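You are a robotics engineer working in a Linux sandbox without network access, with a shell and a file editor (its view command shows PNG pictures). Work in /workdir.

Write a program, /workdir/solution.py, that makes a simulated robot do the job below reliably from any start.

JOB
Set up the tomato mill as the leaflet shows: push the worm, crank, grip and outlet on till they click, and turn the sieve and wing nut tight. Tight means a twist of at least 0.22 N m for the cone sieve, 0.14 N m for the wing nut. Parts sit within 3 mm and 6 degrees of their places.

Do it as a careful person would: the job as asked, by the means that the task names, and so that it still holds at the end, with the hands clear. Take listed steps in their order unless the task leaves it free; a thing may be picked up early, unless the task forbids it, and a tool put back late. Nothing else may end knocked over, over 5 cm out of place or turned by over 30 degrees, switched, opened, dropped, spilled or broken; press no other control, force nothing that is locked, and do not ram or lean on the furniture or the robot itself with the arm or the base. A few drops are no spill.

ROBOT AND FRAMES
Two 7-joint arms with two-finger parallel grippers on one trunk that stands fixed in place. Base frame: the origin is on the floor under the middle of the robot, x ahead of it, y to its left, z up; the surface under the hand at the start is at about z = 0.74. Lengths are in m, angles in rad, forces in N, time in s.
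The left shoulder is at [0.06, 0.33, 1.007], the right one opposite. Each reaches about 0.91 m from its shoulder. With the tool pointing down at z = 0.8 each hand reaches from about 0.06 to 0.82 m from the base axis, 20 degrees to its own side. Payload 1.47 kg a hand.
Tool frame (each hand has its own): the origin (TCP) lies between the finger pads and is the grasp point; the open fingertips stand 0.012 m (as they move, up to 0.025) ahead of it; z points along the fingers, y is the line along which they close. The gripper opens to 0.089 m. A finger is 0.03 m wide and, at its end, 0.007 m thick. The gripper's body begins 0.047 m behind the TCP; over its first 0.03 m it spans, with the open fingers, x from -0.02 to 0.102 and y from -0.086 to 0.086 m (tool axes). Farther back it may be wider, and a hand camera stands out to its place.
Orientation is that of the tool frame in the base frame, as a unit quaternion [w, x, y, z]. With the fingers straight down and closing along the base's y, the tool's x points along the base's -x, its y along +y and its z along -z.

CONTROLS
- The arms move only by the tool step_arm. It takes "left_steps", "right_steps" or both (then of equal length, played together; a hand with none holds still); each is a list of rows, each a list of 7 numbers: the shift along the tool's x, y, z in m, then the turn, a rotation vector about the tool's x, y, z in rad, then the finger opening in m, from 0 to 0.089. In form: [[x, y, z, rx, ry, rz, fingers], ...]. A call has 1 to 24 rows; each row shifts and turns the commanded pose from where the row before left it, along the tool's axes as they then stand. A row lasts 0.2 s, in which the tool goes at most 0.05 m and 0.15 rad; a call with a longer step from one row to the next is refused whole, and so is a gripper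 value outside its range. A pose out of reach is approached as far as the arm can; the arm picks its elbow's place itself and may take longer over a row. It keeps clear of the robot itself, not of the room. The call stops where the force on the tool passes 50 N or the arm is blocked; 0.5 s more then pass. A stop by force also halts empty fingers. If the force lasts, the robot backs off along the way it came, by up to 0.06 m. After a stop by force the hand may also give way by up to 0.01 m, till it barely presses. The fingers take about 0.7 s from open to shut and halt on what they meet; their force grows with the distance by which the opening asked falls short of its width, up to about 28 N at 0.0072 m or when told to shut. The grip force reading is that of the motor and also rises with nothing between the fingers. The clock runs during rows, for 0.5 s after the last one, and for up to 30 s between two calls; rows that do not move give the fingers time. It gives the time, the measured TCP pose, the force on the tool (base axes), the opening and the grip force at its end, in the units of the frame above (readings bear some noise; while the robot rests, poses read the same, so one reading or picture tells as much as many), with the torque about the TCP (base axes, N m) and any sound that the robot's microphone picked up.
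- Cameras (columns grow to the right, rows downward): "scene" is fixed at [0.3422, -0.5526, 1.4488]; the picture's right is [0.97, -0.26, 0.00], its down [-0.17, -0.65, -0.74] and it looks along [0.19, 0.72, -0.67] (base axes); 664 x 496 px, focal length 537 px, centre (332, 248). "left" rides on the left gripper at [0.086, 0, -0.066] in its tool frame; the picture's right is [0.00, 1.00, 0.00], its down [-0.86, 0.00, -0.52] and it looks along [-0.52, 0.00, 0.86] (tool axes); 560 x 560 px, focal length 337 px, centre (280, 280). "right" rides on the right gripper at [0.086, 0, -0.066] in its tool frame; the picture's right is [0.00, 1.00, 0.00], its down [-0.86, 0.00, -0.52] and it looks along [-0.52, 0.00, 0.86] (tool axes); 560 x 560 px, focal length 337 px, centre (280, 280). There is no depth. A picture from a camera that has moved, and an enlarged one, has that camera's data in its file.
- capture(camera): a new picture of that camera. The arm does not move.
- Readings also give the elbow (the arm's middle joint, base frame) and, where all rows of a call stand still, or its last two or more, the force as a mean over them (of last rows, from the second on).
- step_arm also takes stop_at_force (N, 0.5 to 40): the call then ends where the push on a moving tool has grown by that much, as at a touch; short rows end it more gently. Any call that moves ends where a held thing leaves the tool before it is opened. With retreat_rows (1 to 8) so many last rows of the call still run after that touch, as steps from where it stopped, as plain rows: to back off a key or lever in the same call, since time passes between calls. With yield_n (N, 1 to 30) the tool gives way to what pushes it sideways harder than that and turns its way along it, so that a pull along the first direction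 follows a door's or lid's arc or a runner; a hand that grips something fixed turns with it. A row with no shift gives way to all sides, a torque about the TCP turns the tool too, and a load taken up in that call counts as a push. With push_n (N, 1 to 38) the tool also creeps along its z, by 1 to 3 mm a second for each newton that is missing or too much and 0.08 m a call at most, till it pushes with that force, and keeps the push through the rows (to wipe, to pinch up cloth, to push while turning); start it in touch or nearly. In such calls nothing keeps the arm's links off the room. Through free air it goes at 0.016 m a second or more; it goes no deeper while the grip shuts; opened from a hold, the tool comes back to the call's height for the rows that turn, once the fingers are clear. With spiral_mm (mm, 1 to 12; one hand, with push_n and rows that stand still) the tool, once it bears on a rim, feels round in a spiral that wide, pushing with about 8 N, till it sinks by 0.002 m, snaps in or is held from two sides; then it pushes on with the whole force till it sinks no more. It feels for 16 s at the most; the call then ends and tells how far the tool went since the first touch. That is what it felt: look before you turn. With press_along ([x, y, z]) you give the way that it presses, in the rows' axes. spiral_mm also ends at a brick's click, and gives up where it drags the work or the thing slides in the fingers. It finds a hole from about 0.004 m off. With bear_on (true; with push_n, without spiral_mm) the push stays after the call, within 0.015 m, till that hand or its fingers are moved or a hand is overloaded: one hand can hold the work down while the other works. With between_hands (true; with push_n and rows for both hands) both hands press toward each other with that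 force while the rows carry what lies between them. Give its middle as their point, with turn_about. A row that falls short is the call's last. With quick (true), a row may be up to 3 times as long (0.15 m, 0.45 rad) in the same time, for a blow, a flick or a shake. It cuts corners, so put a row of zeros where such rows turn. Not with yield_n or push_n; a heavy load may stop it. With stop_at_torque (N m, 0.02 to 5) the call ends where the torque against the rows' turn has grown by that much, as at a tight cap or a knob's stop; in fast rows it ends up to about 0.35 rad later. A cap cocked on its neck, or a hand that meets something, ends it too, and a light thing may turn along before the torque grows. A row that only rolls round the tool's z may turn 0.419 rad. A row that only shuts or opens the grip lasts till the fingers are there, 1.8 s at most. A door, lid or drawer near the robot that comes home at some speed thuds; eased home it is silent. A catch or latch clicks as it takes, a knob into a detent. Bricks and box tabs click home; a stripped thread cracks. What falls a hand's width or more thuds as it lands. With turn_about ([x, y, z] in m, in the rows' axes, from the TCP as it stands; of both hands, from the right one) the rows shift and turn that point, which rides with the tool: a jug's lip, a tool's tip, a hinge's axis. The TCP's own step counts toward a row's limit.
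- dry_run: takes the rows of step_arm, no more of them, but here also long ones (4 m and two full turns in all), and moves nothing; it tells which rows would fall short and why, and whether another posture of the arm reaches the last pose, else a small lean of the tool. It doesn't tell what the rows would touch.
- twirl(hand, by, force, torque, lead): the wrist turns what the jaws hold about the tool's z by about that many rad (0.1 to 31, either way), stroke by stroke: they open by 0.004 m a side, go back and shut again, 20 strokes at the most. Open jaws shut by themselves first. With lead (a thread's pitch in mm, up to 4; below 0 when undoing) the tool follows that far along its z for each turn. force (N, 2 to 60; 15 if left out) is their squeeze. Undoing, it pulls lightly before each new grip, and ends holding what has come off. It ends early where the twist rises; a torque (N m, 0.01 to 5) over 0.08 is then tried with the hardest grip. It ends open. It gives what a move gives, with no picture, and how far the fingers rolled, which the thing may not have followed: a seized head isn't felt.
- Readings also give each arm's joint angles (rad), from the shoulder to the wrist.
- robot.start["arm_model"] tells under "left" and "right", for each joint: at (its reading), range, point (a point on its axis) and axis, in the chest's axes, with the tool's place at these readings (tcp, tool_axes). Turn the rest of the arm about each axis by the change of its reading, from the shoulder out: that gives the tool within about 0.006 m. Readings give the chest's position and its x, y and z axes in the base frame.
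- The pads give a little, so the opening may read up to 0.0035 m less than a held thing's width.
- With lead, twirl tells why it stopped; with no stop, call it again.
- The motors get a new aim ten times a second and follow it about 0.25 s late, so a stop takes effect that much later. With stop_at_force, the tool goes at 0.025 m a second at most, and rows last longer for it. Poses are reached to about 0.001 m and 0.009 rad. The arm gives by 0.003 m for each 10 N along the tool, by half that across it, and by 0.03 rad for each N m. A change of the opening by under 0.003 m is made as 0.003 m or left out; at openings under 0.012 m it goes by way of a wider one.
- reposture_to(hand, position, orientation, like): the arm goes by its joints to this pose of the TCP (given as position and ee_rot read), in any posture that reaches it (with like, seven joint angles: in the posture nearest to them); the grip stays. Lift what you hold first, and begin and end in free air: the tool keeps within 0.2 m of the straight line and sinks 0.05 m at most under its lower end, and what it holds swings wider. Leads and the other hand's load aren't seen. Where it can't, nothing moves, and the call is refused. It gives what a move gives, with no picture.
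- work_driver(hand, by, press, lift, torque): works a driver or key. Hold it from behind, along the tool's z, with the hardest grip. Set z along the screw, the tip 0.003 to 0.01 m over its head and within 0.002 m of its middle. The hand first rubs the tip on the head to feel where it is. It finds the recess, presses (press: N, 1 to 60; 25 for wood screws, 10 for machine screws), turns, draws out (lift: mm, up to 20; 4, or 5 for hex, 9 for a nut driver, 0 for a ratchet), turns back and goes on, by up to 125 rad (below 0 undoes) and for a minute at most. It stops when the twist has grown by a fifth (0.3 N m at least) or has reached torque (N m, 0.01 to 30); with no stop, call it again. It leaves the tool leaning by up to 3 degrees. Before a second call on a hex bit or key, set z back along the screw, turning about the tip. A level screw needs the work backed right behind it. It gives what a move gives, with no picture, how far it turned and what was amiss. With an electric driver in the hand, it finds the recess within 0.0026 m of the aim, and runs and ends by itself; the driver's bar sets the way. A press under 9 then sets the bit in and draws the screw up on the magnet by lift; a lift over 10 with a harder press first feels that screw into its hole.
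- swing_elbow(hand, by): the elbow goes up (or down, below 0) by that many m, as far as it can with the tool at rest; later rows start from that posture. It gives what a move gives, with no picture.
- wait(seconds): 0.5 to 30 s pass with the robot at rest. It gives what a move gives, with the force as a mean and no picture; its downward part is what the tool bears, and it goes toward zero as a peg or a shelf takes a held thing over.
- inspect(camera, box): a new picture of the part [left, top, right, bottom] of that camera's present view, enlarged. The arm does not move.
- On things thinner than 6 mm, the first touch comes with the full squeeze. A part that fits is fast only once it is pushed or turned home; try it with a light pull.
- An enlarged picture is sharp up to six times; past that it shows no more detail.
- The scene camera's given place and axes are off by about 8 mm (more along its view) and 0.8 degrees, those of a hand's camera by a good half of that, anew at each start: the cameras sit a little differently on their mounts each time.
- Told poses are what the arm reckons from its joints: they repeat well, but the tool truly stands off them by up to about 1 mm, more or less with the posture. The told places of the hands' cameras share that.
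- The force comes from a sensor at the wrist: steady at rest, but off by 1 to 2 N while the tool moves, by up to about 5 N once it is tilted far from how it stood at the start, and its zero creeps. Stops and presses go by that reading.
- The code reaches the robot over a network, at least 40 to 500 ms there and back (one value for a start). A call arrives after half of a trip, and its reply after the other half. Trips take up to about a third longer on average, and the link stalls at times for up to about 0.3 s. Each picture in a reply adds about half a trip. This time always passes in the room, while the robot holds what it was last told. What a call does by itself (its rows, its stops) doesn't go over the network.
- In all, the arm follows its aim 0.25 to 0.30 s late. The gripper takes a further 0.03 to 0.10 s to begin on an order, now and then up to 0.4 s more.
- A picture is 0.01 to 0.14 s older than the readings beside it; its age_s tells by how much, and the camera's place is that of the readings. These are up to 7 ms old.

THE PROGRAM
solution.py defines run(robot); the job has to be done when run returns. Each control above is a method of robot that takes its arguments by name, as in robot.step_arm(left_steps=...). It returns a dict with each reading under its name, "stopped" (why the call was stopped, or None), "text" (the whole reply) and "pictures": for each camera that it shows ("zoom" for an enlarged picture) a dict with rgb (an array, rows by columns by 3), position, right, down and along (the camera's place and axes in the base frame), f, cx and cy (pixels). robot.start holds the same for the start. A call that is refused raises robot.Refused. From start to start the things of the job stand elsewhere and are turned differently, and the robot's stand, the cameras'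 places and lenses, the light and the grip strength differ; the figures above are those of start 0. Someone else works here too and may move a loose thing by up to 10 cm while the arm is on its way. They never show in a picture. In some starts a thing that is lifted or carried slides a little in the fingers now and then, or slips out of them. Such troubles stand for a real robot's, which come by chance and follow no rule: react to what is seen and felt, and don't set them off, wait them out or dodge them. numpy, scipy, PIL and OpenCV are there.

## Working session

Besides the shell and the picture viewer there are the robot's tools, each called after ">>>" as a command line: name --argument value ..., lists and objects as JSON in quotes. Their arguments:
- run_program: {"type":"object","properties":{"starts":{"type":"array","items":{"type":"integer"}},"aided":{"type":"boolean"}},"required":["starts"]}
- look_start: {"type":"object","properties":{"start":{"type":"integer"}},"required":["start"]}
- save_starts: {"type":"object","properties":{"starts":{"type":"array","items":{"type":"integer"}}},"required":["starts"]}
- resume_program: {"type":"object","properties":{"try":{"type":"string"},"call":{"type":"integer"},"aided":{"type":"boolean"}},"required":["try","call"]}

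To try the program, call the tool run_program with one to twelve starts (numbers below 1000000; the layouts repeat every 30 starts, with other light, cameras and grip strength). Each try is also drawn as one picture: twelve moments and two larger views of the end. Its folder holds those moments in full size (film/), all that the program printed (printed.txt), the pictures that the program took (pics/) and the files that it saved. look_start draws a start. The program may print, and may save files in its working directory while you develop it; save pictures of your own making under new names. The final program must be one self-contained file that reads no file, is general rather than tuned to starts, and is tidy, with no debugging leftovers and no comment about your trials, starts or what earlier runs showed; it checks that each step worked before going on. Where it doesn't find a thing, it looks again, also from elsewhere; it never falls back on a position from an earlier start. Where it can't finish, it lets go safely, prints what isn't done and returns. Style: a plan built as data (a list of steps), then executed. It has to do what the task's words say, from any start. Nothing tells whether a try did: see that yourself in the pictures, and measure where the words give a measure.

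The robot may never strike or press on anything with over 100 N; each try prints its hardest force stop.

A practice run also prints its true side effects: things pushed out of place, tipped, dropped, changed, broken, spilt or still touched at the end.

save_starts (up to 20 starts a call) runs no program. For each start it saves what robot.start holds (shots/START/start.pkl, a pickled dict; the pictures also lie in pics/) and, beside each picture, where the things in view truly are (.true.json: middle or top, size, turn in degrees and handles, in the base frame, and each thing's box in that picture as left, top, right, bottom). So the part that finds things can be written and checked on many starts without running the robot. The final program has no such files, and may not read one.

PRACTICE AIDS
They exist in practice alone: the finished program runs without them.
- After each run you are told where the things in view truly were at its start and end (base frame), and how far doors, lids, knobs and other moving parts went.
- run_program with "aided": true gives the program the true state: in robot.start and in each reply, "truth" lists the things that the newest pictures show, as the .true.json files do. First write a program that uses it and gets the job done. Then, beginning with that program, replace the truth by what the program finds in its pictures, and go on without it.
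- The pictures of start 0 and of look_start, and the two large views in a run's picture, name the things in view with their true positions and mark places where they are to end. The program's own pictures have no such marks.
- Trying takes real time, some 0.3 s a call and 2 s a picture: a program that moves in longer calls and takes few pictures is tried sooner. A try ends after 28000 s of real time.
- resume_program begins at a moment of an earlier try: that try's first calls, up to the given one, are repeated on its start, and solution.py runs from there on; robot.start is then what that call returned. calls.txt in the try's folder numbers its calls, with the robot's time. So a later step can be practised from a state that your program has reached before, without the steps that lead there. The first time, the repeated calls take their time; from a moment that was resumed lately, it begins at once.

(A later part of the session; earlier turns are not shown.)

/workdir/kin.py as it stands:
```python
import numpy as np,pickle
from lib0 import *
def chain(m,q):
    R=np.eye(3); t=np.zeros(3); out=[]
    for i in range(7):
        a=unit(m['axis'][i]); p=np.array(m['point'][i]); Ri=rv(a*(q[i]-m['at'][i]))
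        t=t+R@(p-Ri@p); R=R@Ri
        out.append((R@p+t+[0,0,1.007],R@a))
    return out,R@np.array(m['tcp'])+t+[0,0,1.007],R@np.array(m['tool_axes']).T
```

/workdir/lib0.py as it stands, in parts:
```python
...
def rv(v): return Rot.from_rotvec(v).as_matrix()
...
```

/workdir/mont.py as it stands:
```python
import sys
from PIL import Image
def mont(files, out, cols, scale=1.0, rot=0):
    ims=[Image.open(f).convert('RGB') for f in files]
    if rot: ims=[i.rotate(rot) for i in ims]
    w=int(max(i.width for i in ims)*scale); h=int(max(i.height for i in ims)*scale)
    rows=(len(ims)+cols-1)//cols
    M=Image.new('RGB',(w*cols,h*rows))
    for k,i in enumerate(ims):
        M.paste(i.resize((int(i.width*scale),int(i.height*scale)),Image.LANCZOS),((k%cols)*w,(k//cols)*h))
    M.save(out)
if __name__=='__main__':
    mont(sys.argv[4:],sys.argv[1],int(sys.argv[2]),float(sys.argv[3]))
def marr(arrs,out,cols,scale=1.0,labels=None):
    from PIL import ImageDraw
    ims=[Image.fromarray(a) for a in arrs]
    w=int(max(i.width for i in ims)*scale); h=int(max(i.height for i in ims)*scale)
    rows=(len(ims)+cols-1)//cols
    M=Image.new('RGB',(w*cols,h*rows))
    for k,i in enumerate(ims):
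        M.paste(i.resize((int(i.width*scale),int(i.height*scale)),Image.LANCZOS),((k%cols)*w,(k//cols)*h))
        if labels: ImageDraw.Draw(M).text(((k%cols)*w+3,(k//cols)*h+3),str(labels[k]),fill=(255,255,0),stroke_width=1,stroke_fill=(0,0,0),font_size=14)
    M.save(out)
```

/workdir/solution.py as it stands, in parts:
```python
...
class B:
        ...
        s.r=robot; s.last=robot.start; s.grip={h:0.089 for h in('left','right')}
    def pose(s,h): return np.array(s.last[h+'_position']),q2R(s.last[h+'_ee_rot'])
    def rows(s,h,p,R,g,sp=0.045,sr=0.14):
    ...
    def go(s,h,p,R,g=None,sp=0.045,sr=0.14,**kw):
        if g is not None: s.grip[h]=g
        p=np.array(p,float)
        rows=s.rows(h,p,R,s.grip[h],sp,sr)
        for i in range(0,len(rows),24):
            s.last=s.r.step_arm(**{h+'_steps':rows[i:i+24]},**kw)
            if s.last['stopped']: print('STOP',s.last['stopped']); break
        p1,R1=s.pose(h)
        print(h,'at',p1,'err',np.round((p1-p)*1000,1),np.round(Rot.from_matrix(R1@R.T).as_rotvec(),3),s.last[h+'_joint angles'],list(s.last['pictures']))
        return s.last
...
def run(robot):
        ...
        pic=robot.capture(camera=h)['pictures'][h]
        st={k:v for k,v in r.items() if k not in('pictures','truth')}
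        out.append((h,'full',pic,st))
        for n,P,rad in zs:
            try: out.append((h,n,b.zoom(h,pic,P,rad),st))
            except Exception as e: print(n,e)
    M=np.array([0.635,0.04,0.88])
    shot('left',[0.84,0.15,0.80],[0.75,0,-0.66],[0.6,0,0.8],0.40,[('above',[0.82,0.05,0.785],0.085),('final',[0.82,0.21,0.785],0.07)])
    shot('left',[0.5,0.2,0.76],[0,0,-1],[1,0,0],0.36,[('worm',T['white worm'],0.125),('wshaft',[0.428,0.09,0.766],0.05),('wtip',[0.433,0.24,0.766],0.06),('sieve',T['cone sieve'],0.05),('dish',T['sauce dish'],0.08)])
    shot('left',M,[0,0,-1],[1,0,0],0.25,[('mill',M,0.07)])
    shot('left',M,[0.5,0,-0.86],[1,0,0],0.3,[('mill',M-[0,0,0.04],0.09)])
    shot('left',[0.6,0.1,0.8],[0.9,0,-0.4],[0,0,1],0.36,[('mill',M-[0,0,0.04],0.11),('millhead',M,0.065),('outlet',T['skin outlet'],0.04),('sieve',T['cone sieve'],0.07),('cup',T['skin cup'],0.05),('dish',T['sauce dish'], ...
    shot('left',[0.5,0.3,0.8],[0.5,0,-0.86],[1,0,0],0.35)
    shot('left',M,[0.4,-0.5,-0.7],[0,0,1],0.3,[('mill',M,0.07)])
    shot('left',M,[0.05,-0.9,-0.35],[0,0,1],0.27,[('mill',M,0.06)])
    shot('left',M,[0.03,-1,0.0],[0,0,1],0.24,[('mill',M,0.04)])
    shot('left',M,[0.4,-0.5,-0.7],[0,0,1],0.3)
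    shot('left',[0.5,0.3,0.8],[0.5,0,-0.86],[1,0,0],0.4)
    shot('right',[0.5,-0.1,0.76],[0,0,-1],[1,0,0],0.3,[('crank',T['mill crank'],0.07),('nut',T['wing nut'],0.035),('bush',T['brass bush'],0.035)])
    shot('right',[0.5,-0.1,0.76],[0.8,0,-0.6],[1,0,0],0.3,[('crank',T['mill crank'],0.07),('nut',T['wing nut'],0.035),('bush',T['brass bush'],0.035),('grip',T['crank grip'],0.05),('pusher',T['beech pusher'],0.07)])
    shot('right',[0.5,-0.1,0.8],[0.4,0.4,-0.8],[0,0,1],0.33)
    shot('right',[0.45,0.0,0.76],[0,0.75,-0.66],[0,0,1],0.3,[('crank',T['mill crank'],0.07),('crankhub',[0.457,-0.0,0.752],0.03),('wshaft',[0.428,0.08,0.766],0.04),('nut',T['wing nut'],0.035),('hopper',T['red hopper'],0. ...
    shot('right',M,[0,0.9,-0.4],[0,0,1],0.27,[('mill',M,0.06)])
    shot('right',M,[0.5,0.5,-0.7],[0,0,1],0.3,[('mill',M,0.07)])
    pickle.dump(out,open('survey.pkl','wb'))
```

View /workdir/v/m1.png

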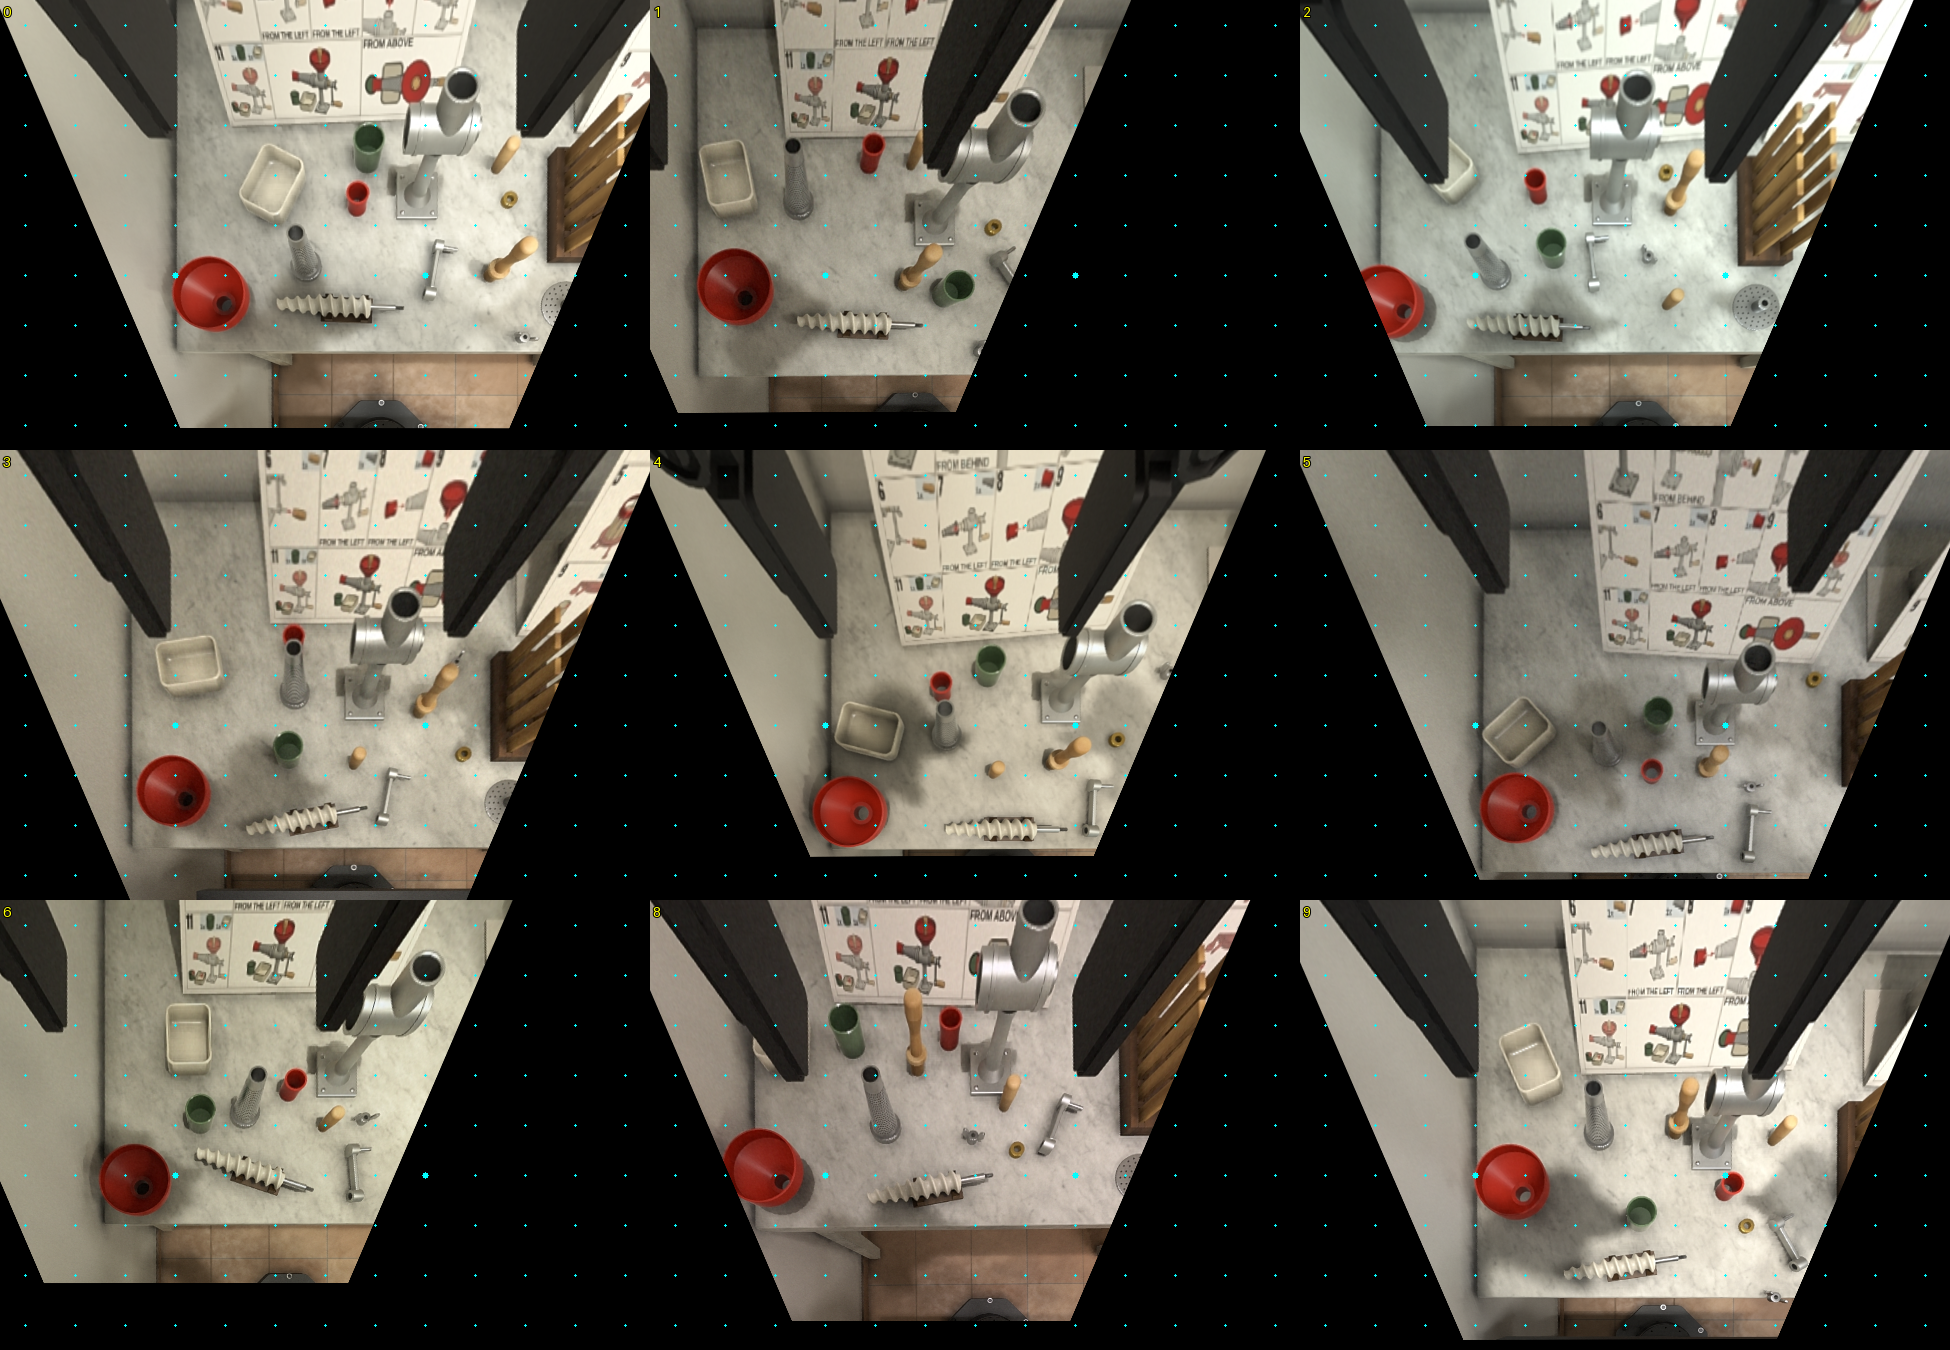

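```bash
cd /workdir; cat > ba.py <<'EOF'
from kin import *
import cv2,sys
from scipy.optimize import least_squares
np.set_printoptions(precision=4,suppress=True,linewidth=200)
def ba(pics,free=8):
    sift=cv2.SIFT_create(contrastThreshold=0.01,enable_precise_upscale=True)
    K=[]
    for p in pics:
        g=cv2.cvtColor(p['rgb'],cv2.COLOR_RGB2GRAY)
        k,d=sift.detectAndCompute(g,None)
        K.append((np.array([a.pt for a in k])+0.5,d))
    M=[]
    for i in range(len(pics)):
        for j in range(i):
            if np.linalg.norm(pics[i]['position']-pics[j]['position'])<0.03 or K[i][1] is None or K[j][1] is None or len(K[j][1])<3: continue
            for a,b in cv2.BFMatcher().knnMatch(K[i][1],K[j][1],k=2):
                if a.distance<0.7*b.distance: M.append((i,j,*K[i][0][a.queryIdx],*K[j][0][a.trainIdx]))
    M=np.array(M); I=M[:,0].astype(int); J=M[:,1].astype(int)
    C=np.array([np.column_stack([p['right'],p['down'],p['along']]) for p in pics]); P=np.array([p['position'] for p in pics])
    F=np.array([p['f'] for p in pics]); CC=np.array([[p['cx'],p['cy']] for p in pics])
    def res(x,pts=False):
        x=np.r_[x,np.zeros(8-len(x))]
        def ray(I,uv):
            n=(uv-CC[I])/F[I,None]; n=n*(1+x[6]+x[7]*(n**2).sum(1,keepdims=True))
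            d=np.einsum('nij,nj->ni',C[I]@rv(x[3:6]),np.c_[n,np.ones(len(n))]); return P[I]+C[I]@x[:3],d/np.linalg.norm(d,axis=1,keepdims=True)
        a,u=ray(I,M[:,2:4]); b,v=ray(J,M[:,4:6]); n=np.cross(u,v); nn=np.linalg.norm(n,axis=1)
        if pts: return a+u*((np.cross(b-a,v)*n).sum(1)/nn**2)[:,None]
        return ((a-b)*n).sum(1)/nn*1000
    x=np.zeros(free)
    for s in (3,1,0.4,0.2):
        r=least_squares(res,x,loss='cauchy',f_scale=s,x_scale=0.001); x=r.x
    e=res(x); ok=abs(e)<1
    print(len(M),ok.sum(),'x',x,'rms',e[ok].std(),'med',np.median(abs(e[ok])))
    return x,res(x,True)[ok]
if __name__=='__main__':
    S=pickle.load(open(sys.argv[1],'rb'))
    for h in('left','right'):
        for fr in (6,7,8):
            x,X=ba([s[2] for s in S if s[0]==h],fr)
            z=X[:,2]; print(' table z',np.median(z[abs(z-0.74)<0.004]),(abs(z-0.74)<0.004).sum())
EOF
python3 ba.py runs/004_start0/survey.pkl
python3 - <<'EOF'
from kin import *
np.set_printoptions(precision=3,suppress=True,linewidth=200)
st=pickle.load(open('shots/0/start.pkl','rb'))
S=[s for s in pickle.load(open('runs/004_start0/survey.pkl','rb')) if s[1]=='full']
for h in('left','right'):
    m=st['arm_model'][h]; q0=np.array(m['at'])
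    for s in S:
        if s[0]!=h: continue
        q1=np.array(s[3][h+'_joint angles'])
        _,p0,R0=chain(m,q0);_,p1,R1=chain(m,q1); w=Rot.from_matrix(R1@R0.T).as_rotvec(); q=q0.copy()
        for t in np.linspace(0,1,60)[1:]:
            for _ in range(2):
                o,p,R=chain(m,q); J=np.array([np.r_[np.cross(a,p-c),a] for c,a in o]).T
                e=np.r_[p0+(p1-p0)*t-p,Rot.from_matrix(rv(w*t)@R0@R.T).as_rotvec()]
                q+=np.linalg.pinv(J)@e
        print(h,q1,'pinv-actual',q-q1); q0=q1
EOF
```

```text
9918 3730 x [-0.0011  0.0014  0.0108  0.0043  0.0081 -0.0013] rms 0.4003208780809507 med 0.24989564002598108
 table z 0.741442514681652 772
9918 3733 x [-0.0011  0.0011  0.0103  0.0037  0.0081 -0.0013 -0.0013] rms 0.4019537411016273 med 0.24929573429800062
 table z 0.7414211538859381 776
9918 3744 x [-0.0011  0.001   0.01    0.0034  0.0083 -0.0012 -0.0018 -0.0009] rms 0.40455299559521823 med 0.24993638092270193
 table z 0.7413959601467963 783
2128 148 x [ 0.0213 -0.0599  0.2874  0.4022 -0.0393 -0.0534] rms 0.48899905835657964 med 0.38136005440396925
 table z 0.7429706192998364 39
2128 1145 x [ 0.0294 -0.0732  0.3053  0.0305  0.0482 -1.6765 -1.0075] rms 0.22729230709934561 med 0.08224425809279971
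 table z nan 0
2128 1068 x [ 0.0257 -0.0649  0.2858  0.1575  0.1298 -1.2863 -0.9984 -0.0112] rms 0.1863102529121067 med 0.06819647887398304
 table z 0.7400637436887054 962
left [ 0.579  0.234 -0.279  1.677 -0.031  0.949 -2.813] pinv-actual [ 0.022  0.002 -0.025  0.     0.008 -0.    -0.005]
left [ 0.344  0.593 -0.225  1.073  0.204  2.018 -2.981] pinv-actual [ 0.015  0.002 -0.025 -0.001  0.01   0.002 -0.007]
left [ 0.267  0.998 -0.122  0.361  0.26   2.306 -2.843] pinv-actual [ 0.015 -0.036 -0.041  0.068  0.021 -0.028 -0.018]
left [ 0.522  0.433 -0.016  1.161  0.016  1.571 -2.627] pinv-actual [-0.072  0.822 -0.187 -1.522  0.244  0.691  0.042]
left [ 0.506 -0.485  0.239  2.747 -0.653  0.487 -1.876] pinv-actual [-0.006 -0.001  0.006  0.001  0.005 -0.002 -0.003]
left [ 0.513 -0.553  0.14   2.74  -0.436  0.576 -2.175] pinv-actual [ 0.076  0.006 -0.076 -0.005 -0.067  0.018  0.049]
left [ 1.218 -0.274 -0.73   2.204 -0.26   0.834 -3.079] pinv-actual [-0.473  0.064  0.434  0.006  0.176 -0.021 -0.13 ]
left [ 1.243 -0.276 -0.754  2.204 -0.276  0.831 -3.075] pinv-actual [-0.025  0.006  0.022  0.001  0.012 -0.002 -0.009]
left [ 1.264 -0.274 -0.777  2.203 -0.284  0.829 -3.077] pinv-actual [-0.02   0.005  0.017  0.001  0.01  -0.002 -0.007]
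left [ 1.307 -0.248 -0.796  2.176 -0.281  0.838 -3.068] pinv-actual [-0.026  0.006  0.023  0.001  0.012 -0.002 -0.009]
left [ 1.283 -0.281 -0.77   2.183 -0.309  0.885 -3.023] pinv-actual [ 0.002 -0.001 -0.002 -0.    -0.001  0.     0.001]
right [ 0.696  0.799 -0.639  1.014  0.532  1.986 -2.972] pinv-actual [ 0.013  0.008 -0.029 -0.002  0.017  0.006 -0.009]
right [ 1.229 -0.433 -0.48   2.667 -0.745  0.71  -1.836] pinv-actual [-0.05   0.009  0.048  0.003  0.028 -0.015 -0.02 ]
right [ 1.625 -0.646 -0.995  2.21  -0.545  1.288 -3.058] pinv-actual [-0.114  0.089  0.065  0.01   0.094 -0.05  -0.079]
right [ 2.473 -2.025 -0.815  2.215 -1.524  2.189 -3.061] pinv-actual [-0.668  1.222 -0.425  0.096  0.85  -1.132 -0.451]
right [ 2.478 -2.012 -0.815  2.208 -1.522  2.189 -3.061] pinv-actual [ 0.002 -0.002  0.002 -0.    -0.001  0.002  0.   ]
right [ 2.758 -1.475 -0.951  1.609 -1.553  1.96  -2.681] pinv-actual [ 0.095 -0.117  0.132  0.002 -0.148  0.141 -0.007]
numpy/_core/fromnumeric.py:3860: RuntimeWarning: Mean of empty slice.
  return _methods._mean(a, axis=axis, dtype=dtype,
numpy/_core/_methods.py:144: RuntimeWarning: invalid value encountered in scalar divide
  ret = ret.dtype.type(ret / rcount)
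```

```bash
cd /workdir; mkdir -p src; cat > src/10_frames.py <<'EOF'
# ---------------------------------------------------------------- frames

X, Y, Z = np.eye(3)
MM = 0.001
TABLE = 0.74
HANDS = ("left", "right")


def unit(v):
    v = np.asarray(v, float)
    return v / np.maximum(np.linalg.norm(v, axis=-1, keepdims=True), 1e-12)


def pose(position=(0, 0, 0), rotation=np.eye(3)):
    T = np.eye(4)
    T[:3, :3], T[:3, 3] = rotation, position
    return T


def shift(x=0.0, y=0.0, z=0.0):
    return pose((x, y, z))


def turn(vector):
    return pose(rotation=cv2.Rodrigues(np.array(vector, float))[0])


def aimed(position, z, x):
    """The pose whose z axis is z and whose x axis lies nearest to x."""
    z = unit(z)
    y = unit(np.cross(z, x))
    return pose(position, np.column_stack([np.cross(y, z), y, z]))


def inverse(T):
    return pose(-T[:3, :3].T @ T[:3, 3], T[:3, :3].T)


def apply(T, points):
    return np.asarray(points, float) @ T[:3, :3].T + T[:3, 3]


def twist(six):
    """The pose made of a shift (first three numbers) and a rotation vector."""
    return pose(six[:3]) @ turn(six[3:])


def untwist(T):
    return np.r_[T[:3, 3], Rotation.from_matrix(T[:3, :3]).as_rotvec()]


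def apart(A, B):
    """Distance and angle between two poses."""
    step = untwist(inverse(A) @ B)
    return np.linalg.norm(step[:3]), np.linalg.norm(step[3:])


def between(A, B, step, angle):
    """Poses on the straight way from A (left out) to B."""
    distance, turned = apart(A, B)
    count = int(max(1, np.ceil(distance / step), np.ceil(turned / angle)))
    whole = untwist(inverse(A) @ B)
    return [A @ twist(whole * k / count) for k in range(1, count + 1)]


def angle_of(a, b):
    return np.arccos(np.clip(unit(a) @ unit(b), -1, 1))


EOF
cat > src/00_head.py <<'EOF'
"""Sets up the tomato mill in the order of its leaflet."""
import itertools
from dataclasses import dataclass, field

import cv2
import numpy as np
from scipy import ndimage
from scipy.spatial.transform import Rotation

EOF
cat > src/40_chain.py <<'EOF'
# ---------------------------------------------------------------- kinematics

class Chain:
    """One arm's kinematics, worked out for many postures at a time."""

    def __init__(self, model, chest):
        self.zero = np.array(model["at"])
        self.low, self.high = np.array(model["range"]).T
        self.points = apply(chest, model["point"])
        self.axes = unit(model["axis"]) @ chest[:3, :3].T
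        self.tool = chest @ aimed(model["tcp"], model["tool_axes"][2], model["tool_axes"][0])
        self.cross = np.array([np.cross(np.eye(3), axis) for axis in self.axes])

    def links(self, q):
        """How each link has moved from the model's posture: postures by 7 by 4 by 4."""
        angle = (np.atleast_2d(q) - self.zero)[:, :, None, None]
        R = np.eye(3) + np.sin(angle) * self.cross + (1 - np.cos(angle)) * (self.cross @ self.cross)
        T = np.zeros(R.shape[:2] + (4, 4))
        T[..., :3, :3], T[..., 3, 3] = R, 1
        T[..., :3, 3] = self.points - (R @ self.points[:, :, None])[..., 0]
        for joint in range(1, 7):
            T[:, joint] = T[:, joint - 1] @ T[:, joint]
        return T

    def tcp(self, q):
        return self.links(q)[:, 6] @ self.tool

    def jacobian(self, q):
        T = self.links(q)
        tool = T[:, 6] @ self.tool
        axes = (T[..., :3, :3] @ self.axes[:, :, None])[..., 0]
        points = (T[..., :3, :3] @ self.points[:, :, None])[..., 0] + T[..., :3, 3]
        columns = np.concatenate([np.cross(axes, tool[:, None, :3, 3] - points), 0.3 * axes], 2)
        return tool, columns.transpose(0, 2, 1)

    def solve(self, goal, q, rounds, room=None):
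        """Draws postures toward the goal; with room, they keep that far inside the joints' ranges."""
        q = np.array(np.atleast_2d(q), float)
        for left in range(rounds, -1, -1):
            tool, J = self.jacobian(q)
            spin = Rotation.from_matrix(goal[..., :3, :3] @ tool[:, :3, :3].transpose(0, 2, 1)).as_rotvec()
            error = np.concatenate([goal[..., :3, 3] - tool[:, :3, 3], 0.3 * spin], 1)
            size = np.linalg.norm(error, axis=1)
            if not left or size.max() < 1e-5:
                return q, size < 5e-4
            damping = (1e-6 + 0.05 * size ** 2)[:, None, None] * np.eye(6)
            Jt = J.transpose(0, 2, 1)
            step = (Jt @ np.linalg.solve(J @ Jt + damping, error[..., None]))[..., 0]
            q += step / np.maximum(1, np.abs(step).max(1, keepdims=True) / 0.6)
            if room is not None:
                q[:, ::2] = (q[:, ::2] + np.pi) % (2 * np.pi) - np.pi
                q[:, 1::2] = np.clip(q[:, 1::2], self.low[1::2] + room, self.high[1::2] - room)

    def room(self, q):
        """How far the postures are from the nearest end of a joint's range."""
        return np.minimum(q - self.low, self.high - q).min(-1)


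EOF
cat > e1.py <<'EOF'
import sys,pickle,time
def qpose(r,h):
    q=r[h+'_ee_rot']; return pose(r[h+'_position'],Rotation.from_quat([*q[1:],q[0]]).as_matrix())
CA=np.arcsin(0.517)
MOUNT=pose([0.0864,0,-0.0667],np.column_stack([[0,1,0],[-np.cos(CA),0,-np.sin(CA)],[-np.sin(CA),0,np.cos(CA)]]))
def proj(p,P):
    d=np.asarray(P,float)-p['position']; z=d@p['along']
    return np.stack([p['cx']+p['f']*(d@p['right'])/z,p['cy']+p['f']*(d@p['down'])/z],-1)
def run(robot):
    sys.stdout=open('log.txt','w',buffering=1)
    np.set_printoptions(precision=3,suppress=True,linewidth=200)
    ch={h:Chain(robot.start['arm_model'][h],shift(z=1.007)) for h in HANDS}
    S={'r':robot.start}; out=[]; rng=np.random.default_rng(0)
    def go(h,T):
        c=ch[h]; q0=np.array(S['r'][h+'_joint angles'])
        q,ok=c.solve(T,q0+rng.normal(size=(400,7))*0.8,40,0.1)
        L=c.links(q); el=(L[:,3]@np.r_[c.points[3]+0.09*c.axes[3],1])[:,:3]
        ok&=(c.room(q)>0.1)&(el[:,1]<0.42)&(el[:,2]>1.1)
        if not ok.any(): print('no ik'); return False
        q=q[ok]; q=q[np.argmin((((q-q0)*[1,1,1,1,1,1,.3])**2).sum(1))]
        t=S['r']['t']; w=time.time()
        try: r=S['r']=robot.reposture_to(hand=h,position=T[:3,3].tolist(),orientation=np.roll(Rotation.from_matrix(T[:3,:3]).as_quat(),1).tolist(),like=q.tolist())
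        except robot.Refused as e: print('refused',e,q0,q); return False
        print(h,r['stopped'],'dt',round(r['t']-t,1),round(time.time()-w,1),'move',abs(q-q0).max().round(2),'q',q,'dq',np.array(r[h+'_joint angles'])-q,'err',untwist(inverse(T)@qpose(r,h))*1000)
        r=S['r']=robot.wait(seconds=0.5); print('    after wait',untwist(inverse(T)@qpose(r,h))*1000,r[h+'_contact_force'],r[h+'_wrist_torque'])
        return True
    def cam(tgt,along,down,dist):
        a=unit(along); return aimed(np.array(tgt)-a*dist,a,np.cross(down,a))@inverse(MOUNT)
    def snap(h,zs=(),name='full'):
        pic=robot.capture(camera=h)['pictures'][h]
        st={k:v for k,v in S['r'].items() if k not in('pictures','truth')}
        out.append((h,name,pic,st))
        for n,P,rad in zs:
            c=proj(pic,P); r=rad*pic['f']/((np.array(P)-pic['position'])@pic['along'])
            box=[int(max(0,c[0]-r)),int(max(0,c[1]-r)),int(min(pic['rgb'].shape[1],c[0]+r)),int(min(pic['rgb'].shape[0],c[1]+r))]
            try: out.append((h,n,robot.inspect(camera=h,box=box)['pictures']['zoom'],st))
            except Exception as e: print(n,e)
    def shot(h,tgt,along,down,dist,zs=()):
        if go(h,cam(tgt,along,down,dist)): snap(h,zs); snap('scene')
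    def grip(h,g):
        S['r']=robot.step_arm(**{h+'_steps':[[0,0,0,0,0,0,g]]}); print('grip',g,S['r'][h+'_finger_gap'],S['r'][h+'_gripper_force'],S['r']['t'])
    T={t['name']:np.array(t['centre']) for t in robot.start['truth']}
    M=np.array([0.645,0.02,0.89])
    for g in (0.089,0.06,0.04,0.025,0.01,0.0):
        grip('left',g); snap('left',name='fingers')
        out.append(('left','fz',robot.inspect(camera='left',box=[140,280,420,560])['pictures']['zoom'],out[-1][3]))
    grip('left',0.089)
    shot('left',[0.5,0.25,0.76],[0.3,0,-1],[1,0,0],0.35,[('hopper',T['red hopper'],0.08),('dish',T['sauce dish'],0.08),('outlet',T['skin outlet'],0.04),('cup',T['skin cup'],0.05)])
    shot('left',M,[0.4,-0.5,-0.7],[0,0,1],0.28,[('mill',M,0.07)])
    shot('left',M,[0.1,-0.9,-0.35],[0,0,1],0.25,[('mill',M,0.06)])
    shot('left',M,[0.0,-1,-0.02],[0,0,1],0.22,[('mill',M,0.05)])
    shot('left',M,[0.4,-0.5,-0.7],[0,0,1],0.3)
    G=aimed([0.5,0.2,1.0],-Z,-X)
    go('left',G)
    shot('right',M,[0.5,0.5,-0.7],[0,0,1],0.3,[('mill',M,0.07),('grip',T['crank grip'],0.04),('bush',T['brass bush'],0.03)])
    shot('right',M,[0.1,1,-0.2],[0,0,1],0.22,[('mill',M,0.06)])
    shot('right',[0.5,0.2,1.07],[0,1,0],[0,0,1],0.42,[('gripper',[0.5,0.2,1.1],0.16)])
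    go('left',G@turn(Z*np.pi/2))
    for g in (0.089,0.04,0.0):
        grip('left',g); snap('right',[('gripper',[0.5,0.2,1.06],0.11)])
    go('left',G); snap('right',[('gripper',[0.5,0.2,1.02],0.06)])
    shot('right',[0.25,0.3,1.2],[-0.2,1,0.2],[0,0,1],0.55)
    pickle.dump(out,open('survey.pkl','wb'))
EOF
cat src/00*.py src/10*.py src/40*.py e1.py > solution.py
```

```text
(no output)
```

>>> run_program --starts '[0]' --aided true

```text
start 0: the program ran to its end; ended at 74 s after 84 calls; force stops 0; side effects: none; picture: runs/005_start0/film.png
truly, at the start (base frame, m): brass bush middle [0.642, -0.152, 0.745], turned -152.0 degrees; red hopper middle [0.436, 0.39, 0.778], turned 28.0 degrees; beech pusher middle [0.498, -0.118, 0.796], turned 177.0 degrees; sauce dish middle [0.657, 0.298, 0.758], turned 63.0 degrees; skin cup middle [0.721, 0.121, 0.763], turned 150.0 degrees; white worm middle [0.431, 0.171, 0.766], turned 88.0 degrees; cone sieve middle [0.515, 0.238, 0.794], turned 110.0 degrees; skin outlet middle [0.631, 0.141, 0.759], turned -26.0 degrees; mill crank middle [0.501, -0.019, 0.752], turned -9.0 degrees; wing nut middle [0.377, -0.178, 0.753], turned 72.0 degrees; crank grip middle [0.706, -0.129, 0.768], turned -20.0 degrees; oak stave middle [0.545, -0.249, 0.801], turned -180.0 degrees; worm rest middle [0.43, 0.16, 0.751], turned -92.0 degrees
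truly, at the end (base frame, m): brass bush middle [0.642, -0.152, 0.745], turned -152.0 degrees; red hopper middle [0.436, 0.39, 0.778], turned 28.0 degrees; beech pusher middle [0.498, -0.118, 0.796], turned 177.0 degrees; sauce dish middle [0.657, 0.298, 0.758], turned 63.0 degrees; skin cup middle [0.721, 0.121, 0.763], turned 150.0 degrees; white worm middle [0.431, 0.171, 0.766], turned 88.0 degrees; cone sieve middle [0.515, 0.238, 0.794], turned 110.0 degrees; skin outlet middle [0.631, 0.141, 0.759], turned -26.0 degrees; mill crank middle [0.501, -0.019, 0.752], turned -9.0 degrees; wing nut middle [0.377, -0.178, 0.753], turned 72.0 degrees; crank grip middle [0.706, -0.129, 0.768], turned -20.0 degrees; tomato mill leaflet middle [0.889, 0.179, 0.873], turned -88.0 degrees; oak stave middle [0.545, -0.249, 0.801], turned -180.0 degrees; oak stave middle [0.545, -0.301, 0.801], turned -180.0 degrees; strainer disc middle [0.44, -0.265, 0.752], turned 90.0 degrees; oak stave middle [0.585, -0.249, 0.801], turned -180.0 degrees
```

```bash
cd /workdir; cat runs/005_start0/log.txt
```

```text
grip 0.089 0.0889 0.0 0.9
grip 0.06 0.0601 0.0 2.5
grip 0.04 0.04 0.1 4.1
grip 0.025 0.0249 0.1 5.7
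grip 0.01 0.0099 0.2 7.3
grip 0.0 0.0 22.5 8.9
grip 0.089 0.0889 0.1 10.9
left None dt 7.1 3.5 move 5.48 q [ 1.603  0.512 -1.705  1.866  0.461  1.624  2.916] dq [-0.011  0.036 -0.012 -0.004  0.029  0.018 -0.027] err [ 0.46  -0.2    0.129  3.968  0.794  0.502]
    after wait [ 0.364 -0.2    0.104  3.717  0.794  2.487] [-0.1, 0.2, -0.1] [-0.04, -0.01, 0.01]
left None dt 3.4 1.1 move 0.69 q [ 1.436  0.629 -1.447  1.558  0.785  1.39   2.199] dq [-0.003  0.015 -0.01  -0.008  0.014  0.017 -0.009] err [-0.243 -0.359 -0.097  2.282  3.229  1.366]
    after wait [-0.07  -0.234 -0.03   1.42   1.435  1.452] [-0.4, -0.1, 0.0] [0.02, -0.06, 0.0]
left None dt 2.9 1.2 move 0.97 q [ 1.009  0.653 -1.22   1.667  1.279  1.479  1.218] dq [-0.033 -0.047  0.068  0.002 -0.05  -0.046  0.012] err [-0.086  0.199 -0.109  0.265  2.149 -0.099]
    after wait [-0.391  0.055  0.127 -0.166  2.629 -1.361] [-0.4, -0.1, 0.4] [0.05, -0.05, 0.03]
left None dt 2.2 0.8 move 0.31 q [ 0.67   0.75  -0.927  1.626  1.534  1.65   0.949] dq [ 0.025  0.018 -0.038  0.002  0.023  0.02   0.   ] err [-0.508 -0.3    0.299 -1.922  2.328 -0.556]
    after wait [-0.348 -0.4    0.045 -1.922  2.328 -0.556] [-0.5, -0.2, 0.5] [0.07, -0.05, 0.06]
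left None dt 3.1 1.2 move 1.11 q [ 1.449  0.89  -1.74   1.541  1.062  1.629  2.058] dq [ 0.014 -0.033  0.023  0.007 -0.034 -0.03   0.017] err [-0.147 -0.953 -0.466 -4.509 -0.506 -4.264]
    after wait [ 0.095 -0.547 -0.208 -1.591  0.334 -1.873] [0.0, -0.2, 0.0] [0.02, -0.01, 0.0]
left None dt 2.4 1.2 move 0.66 q [ 1.635  0.995 -1.893  1.931  0.922  1.628  2.73 ] dq [-0.003  0.01  -0.006  0.003  0.01   0.007 -0.002] err [ 0.3  0.3  0.3  4.  -2.  -6. ]
    after wait [ 0.   0.   0.4  2.   0.  -2. ] [0.3, -0.1, 0.0] [0.01, 0.05, 0.0]
right None dt 2.4 1.3 move 1.21 q [ 2.441 -0.762 -1.492  1.643 -0.807  1.33  -2.944] dq [ 0.006  0.001 -0.005 -0.004  0.001  0.003 -0.002] err [ 0.064 -0.283  0.724  0.681  4.349 -0.394]
    after wait [ 0.265 -0.283  0.364  2.199  0.681 -0.582] [0.1, -0.3, 0.1] [0.04, 0.03, 0.02]
right None dt 8.1 3.6 move 5.13 q [ 2.267 -1.155 -1.679  1.791 -0.524  0.77   2.191] dq [ 0.002  0.043 -0.026  0.008  0.065 -0.023 -0.042] err [ 0.095  0.07  -0.71   1.65  -2.669 -1.406]
    after wait [ 0.028  0.169 -0.785  3.007 -1.442 -2.005] [0.0, -0.9, -0.2] [0.13, 0.06, 0.02]
right None dt 2.5 0.9 move 0.5 q [ 1.849 -1.246 -1.207  2.115 -0.382  0.917  2.271] dq [-0.034  0.073 -0.009  0.009  0.092 -0.029 -0.068] err [-0.315  0.2   -0.497  6.157  0.21  -3.474]
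    after wait [-0.247  0.3   -0.223 -0.158  0.21  -3.158] [0.3, -1.4, -0.3] [0.18, 0.09, 0.05]
left None dt 3.6 1.4 move 1.55 q [ 1.646  0.969 -1.884  1.933  0.902  1.608  1.172] dq [ 0.009 -0.027  0.01   0.001 -0.021 -0.016  0.01 ] err [ 0.     0.    -0.2    1.414 -1.414  2.829]
    after wait [ 0.1    0.1   -0.3    2.829  0.     2.829] [0.2, -0.1, 0.2] [0.01, 0.02, 0.0]
grip 0.089 0.0889 0.1 61.0
grip 0.04 0.04 0.1 62.9
grip 0.0 0.0 22.0 64.7
left None dt 3.4 1.6 move 1.56 q [ 1.644  0.973 -1.885  1.933  0.905  1.611  2.741] dq [ 0.004 -0.006  0.     0.001 -0.003 -0.007  0.006] err [-0.3  0.3 -0.1  2.  -2.  -4. ]
    after wait [-0.3  0.2  0.   2.  -2.  -2. ] [-0.3, 0.0, 0.3] [0.0, -0.04, 0.0]
right None dt 2.5 1.2 move 0.36 q [ 1.563 -1.521 -0.974  2.478 -0.164  1.004  2.239] dq [-0.451  0.563  0.136 -0.026  0.738  0.137 -0.619] err [-0.085  0.373  0.445  2.684  0.175 -3.305]
    after wait [-0.421 -0.059 -0.095  2.684  0.175 -3.305] [0.1, -1.4, -0.2] [0.15, 0.08, -0.01]
```

```bash
cd /workdir; python3 - <<'EOF'
import pickle
from mont import *
S=pickle.load(open('runs/005_start0/survey.pkl','rb'))
Z=[(i,s) for i,s in enumerate(S) if s[1] in('fingers','gripper') or (s[1]=='fz' and i>4)]+[(len(S)-2,S[-2])]
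marr([s[2]['rgb'] for i,s in Z[:16]],'v/m1.png',4,0.85,[f'{i} {s[1]}' for i,s in Z[:16]])
Z=[(i,s) for i,s in enumerate(S) if s[1] not in('fingers','gripper','fz','full')]
marr([s[2]['rgb'] for i,s in Z[:16]],'v/m2.png',4,0.85,[f'{i} {s[1]}' for i,s in Z[:16]])
EOF
```

```text
(no output)
```

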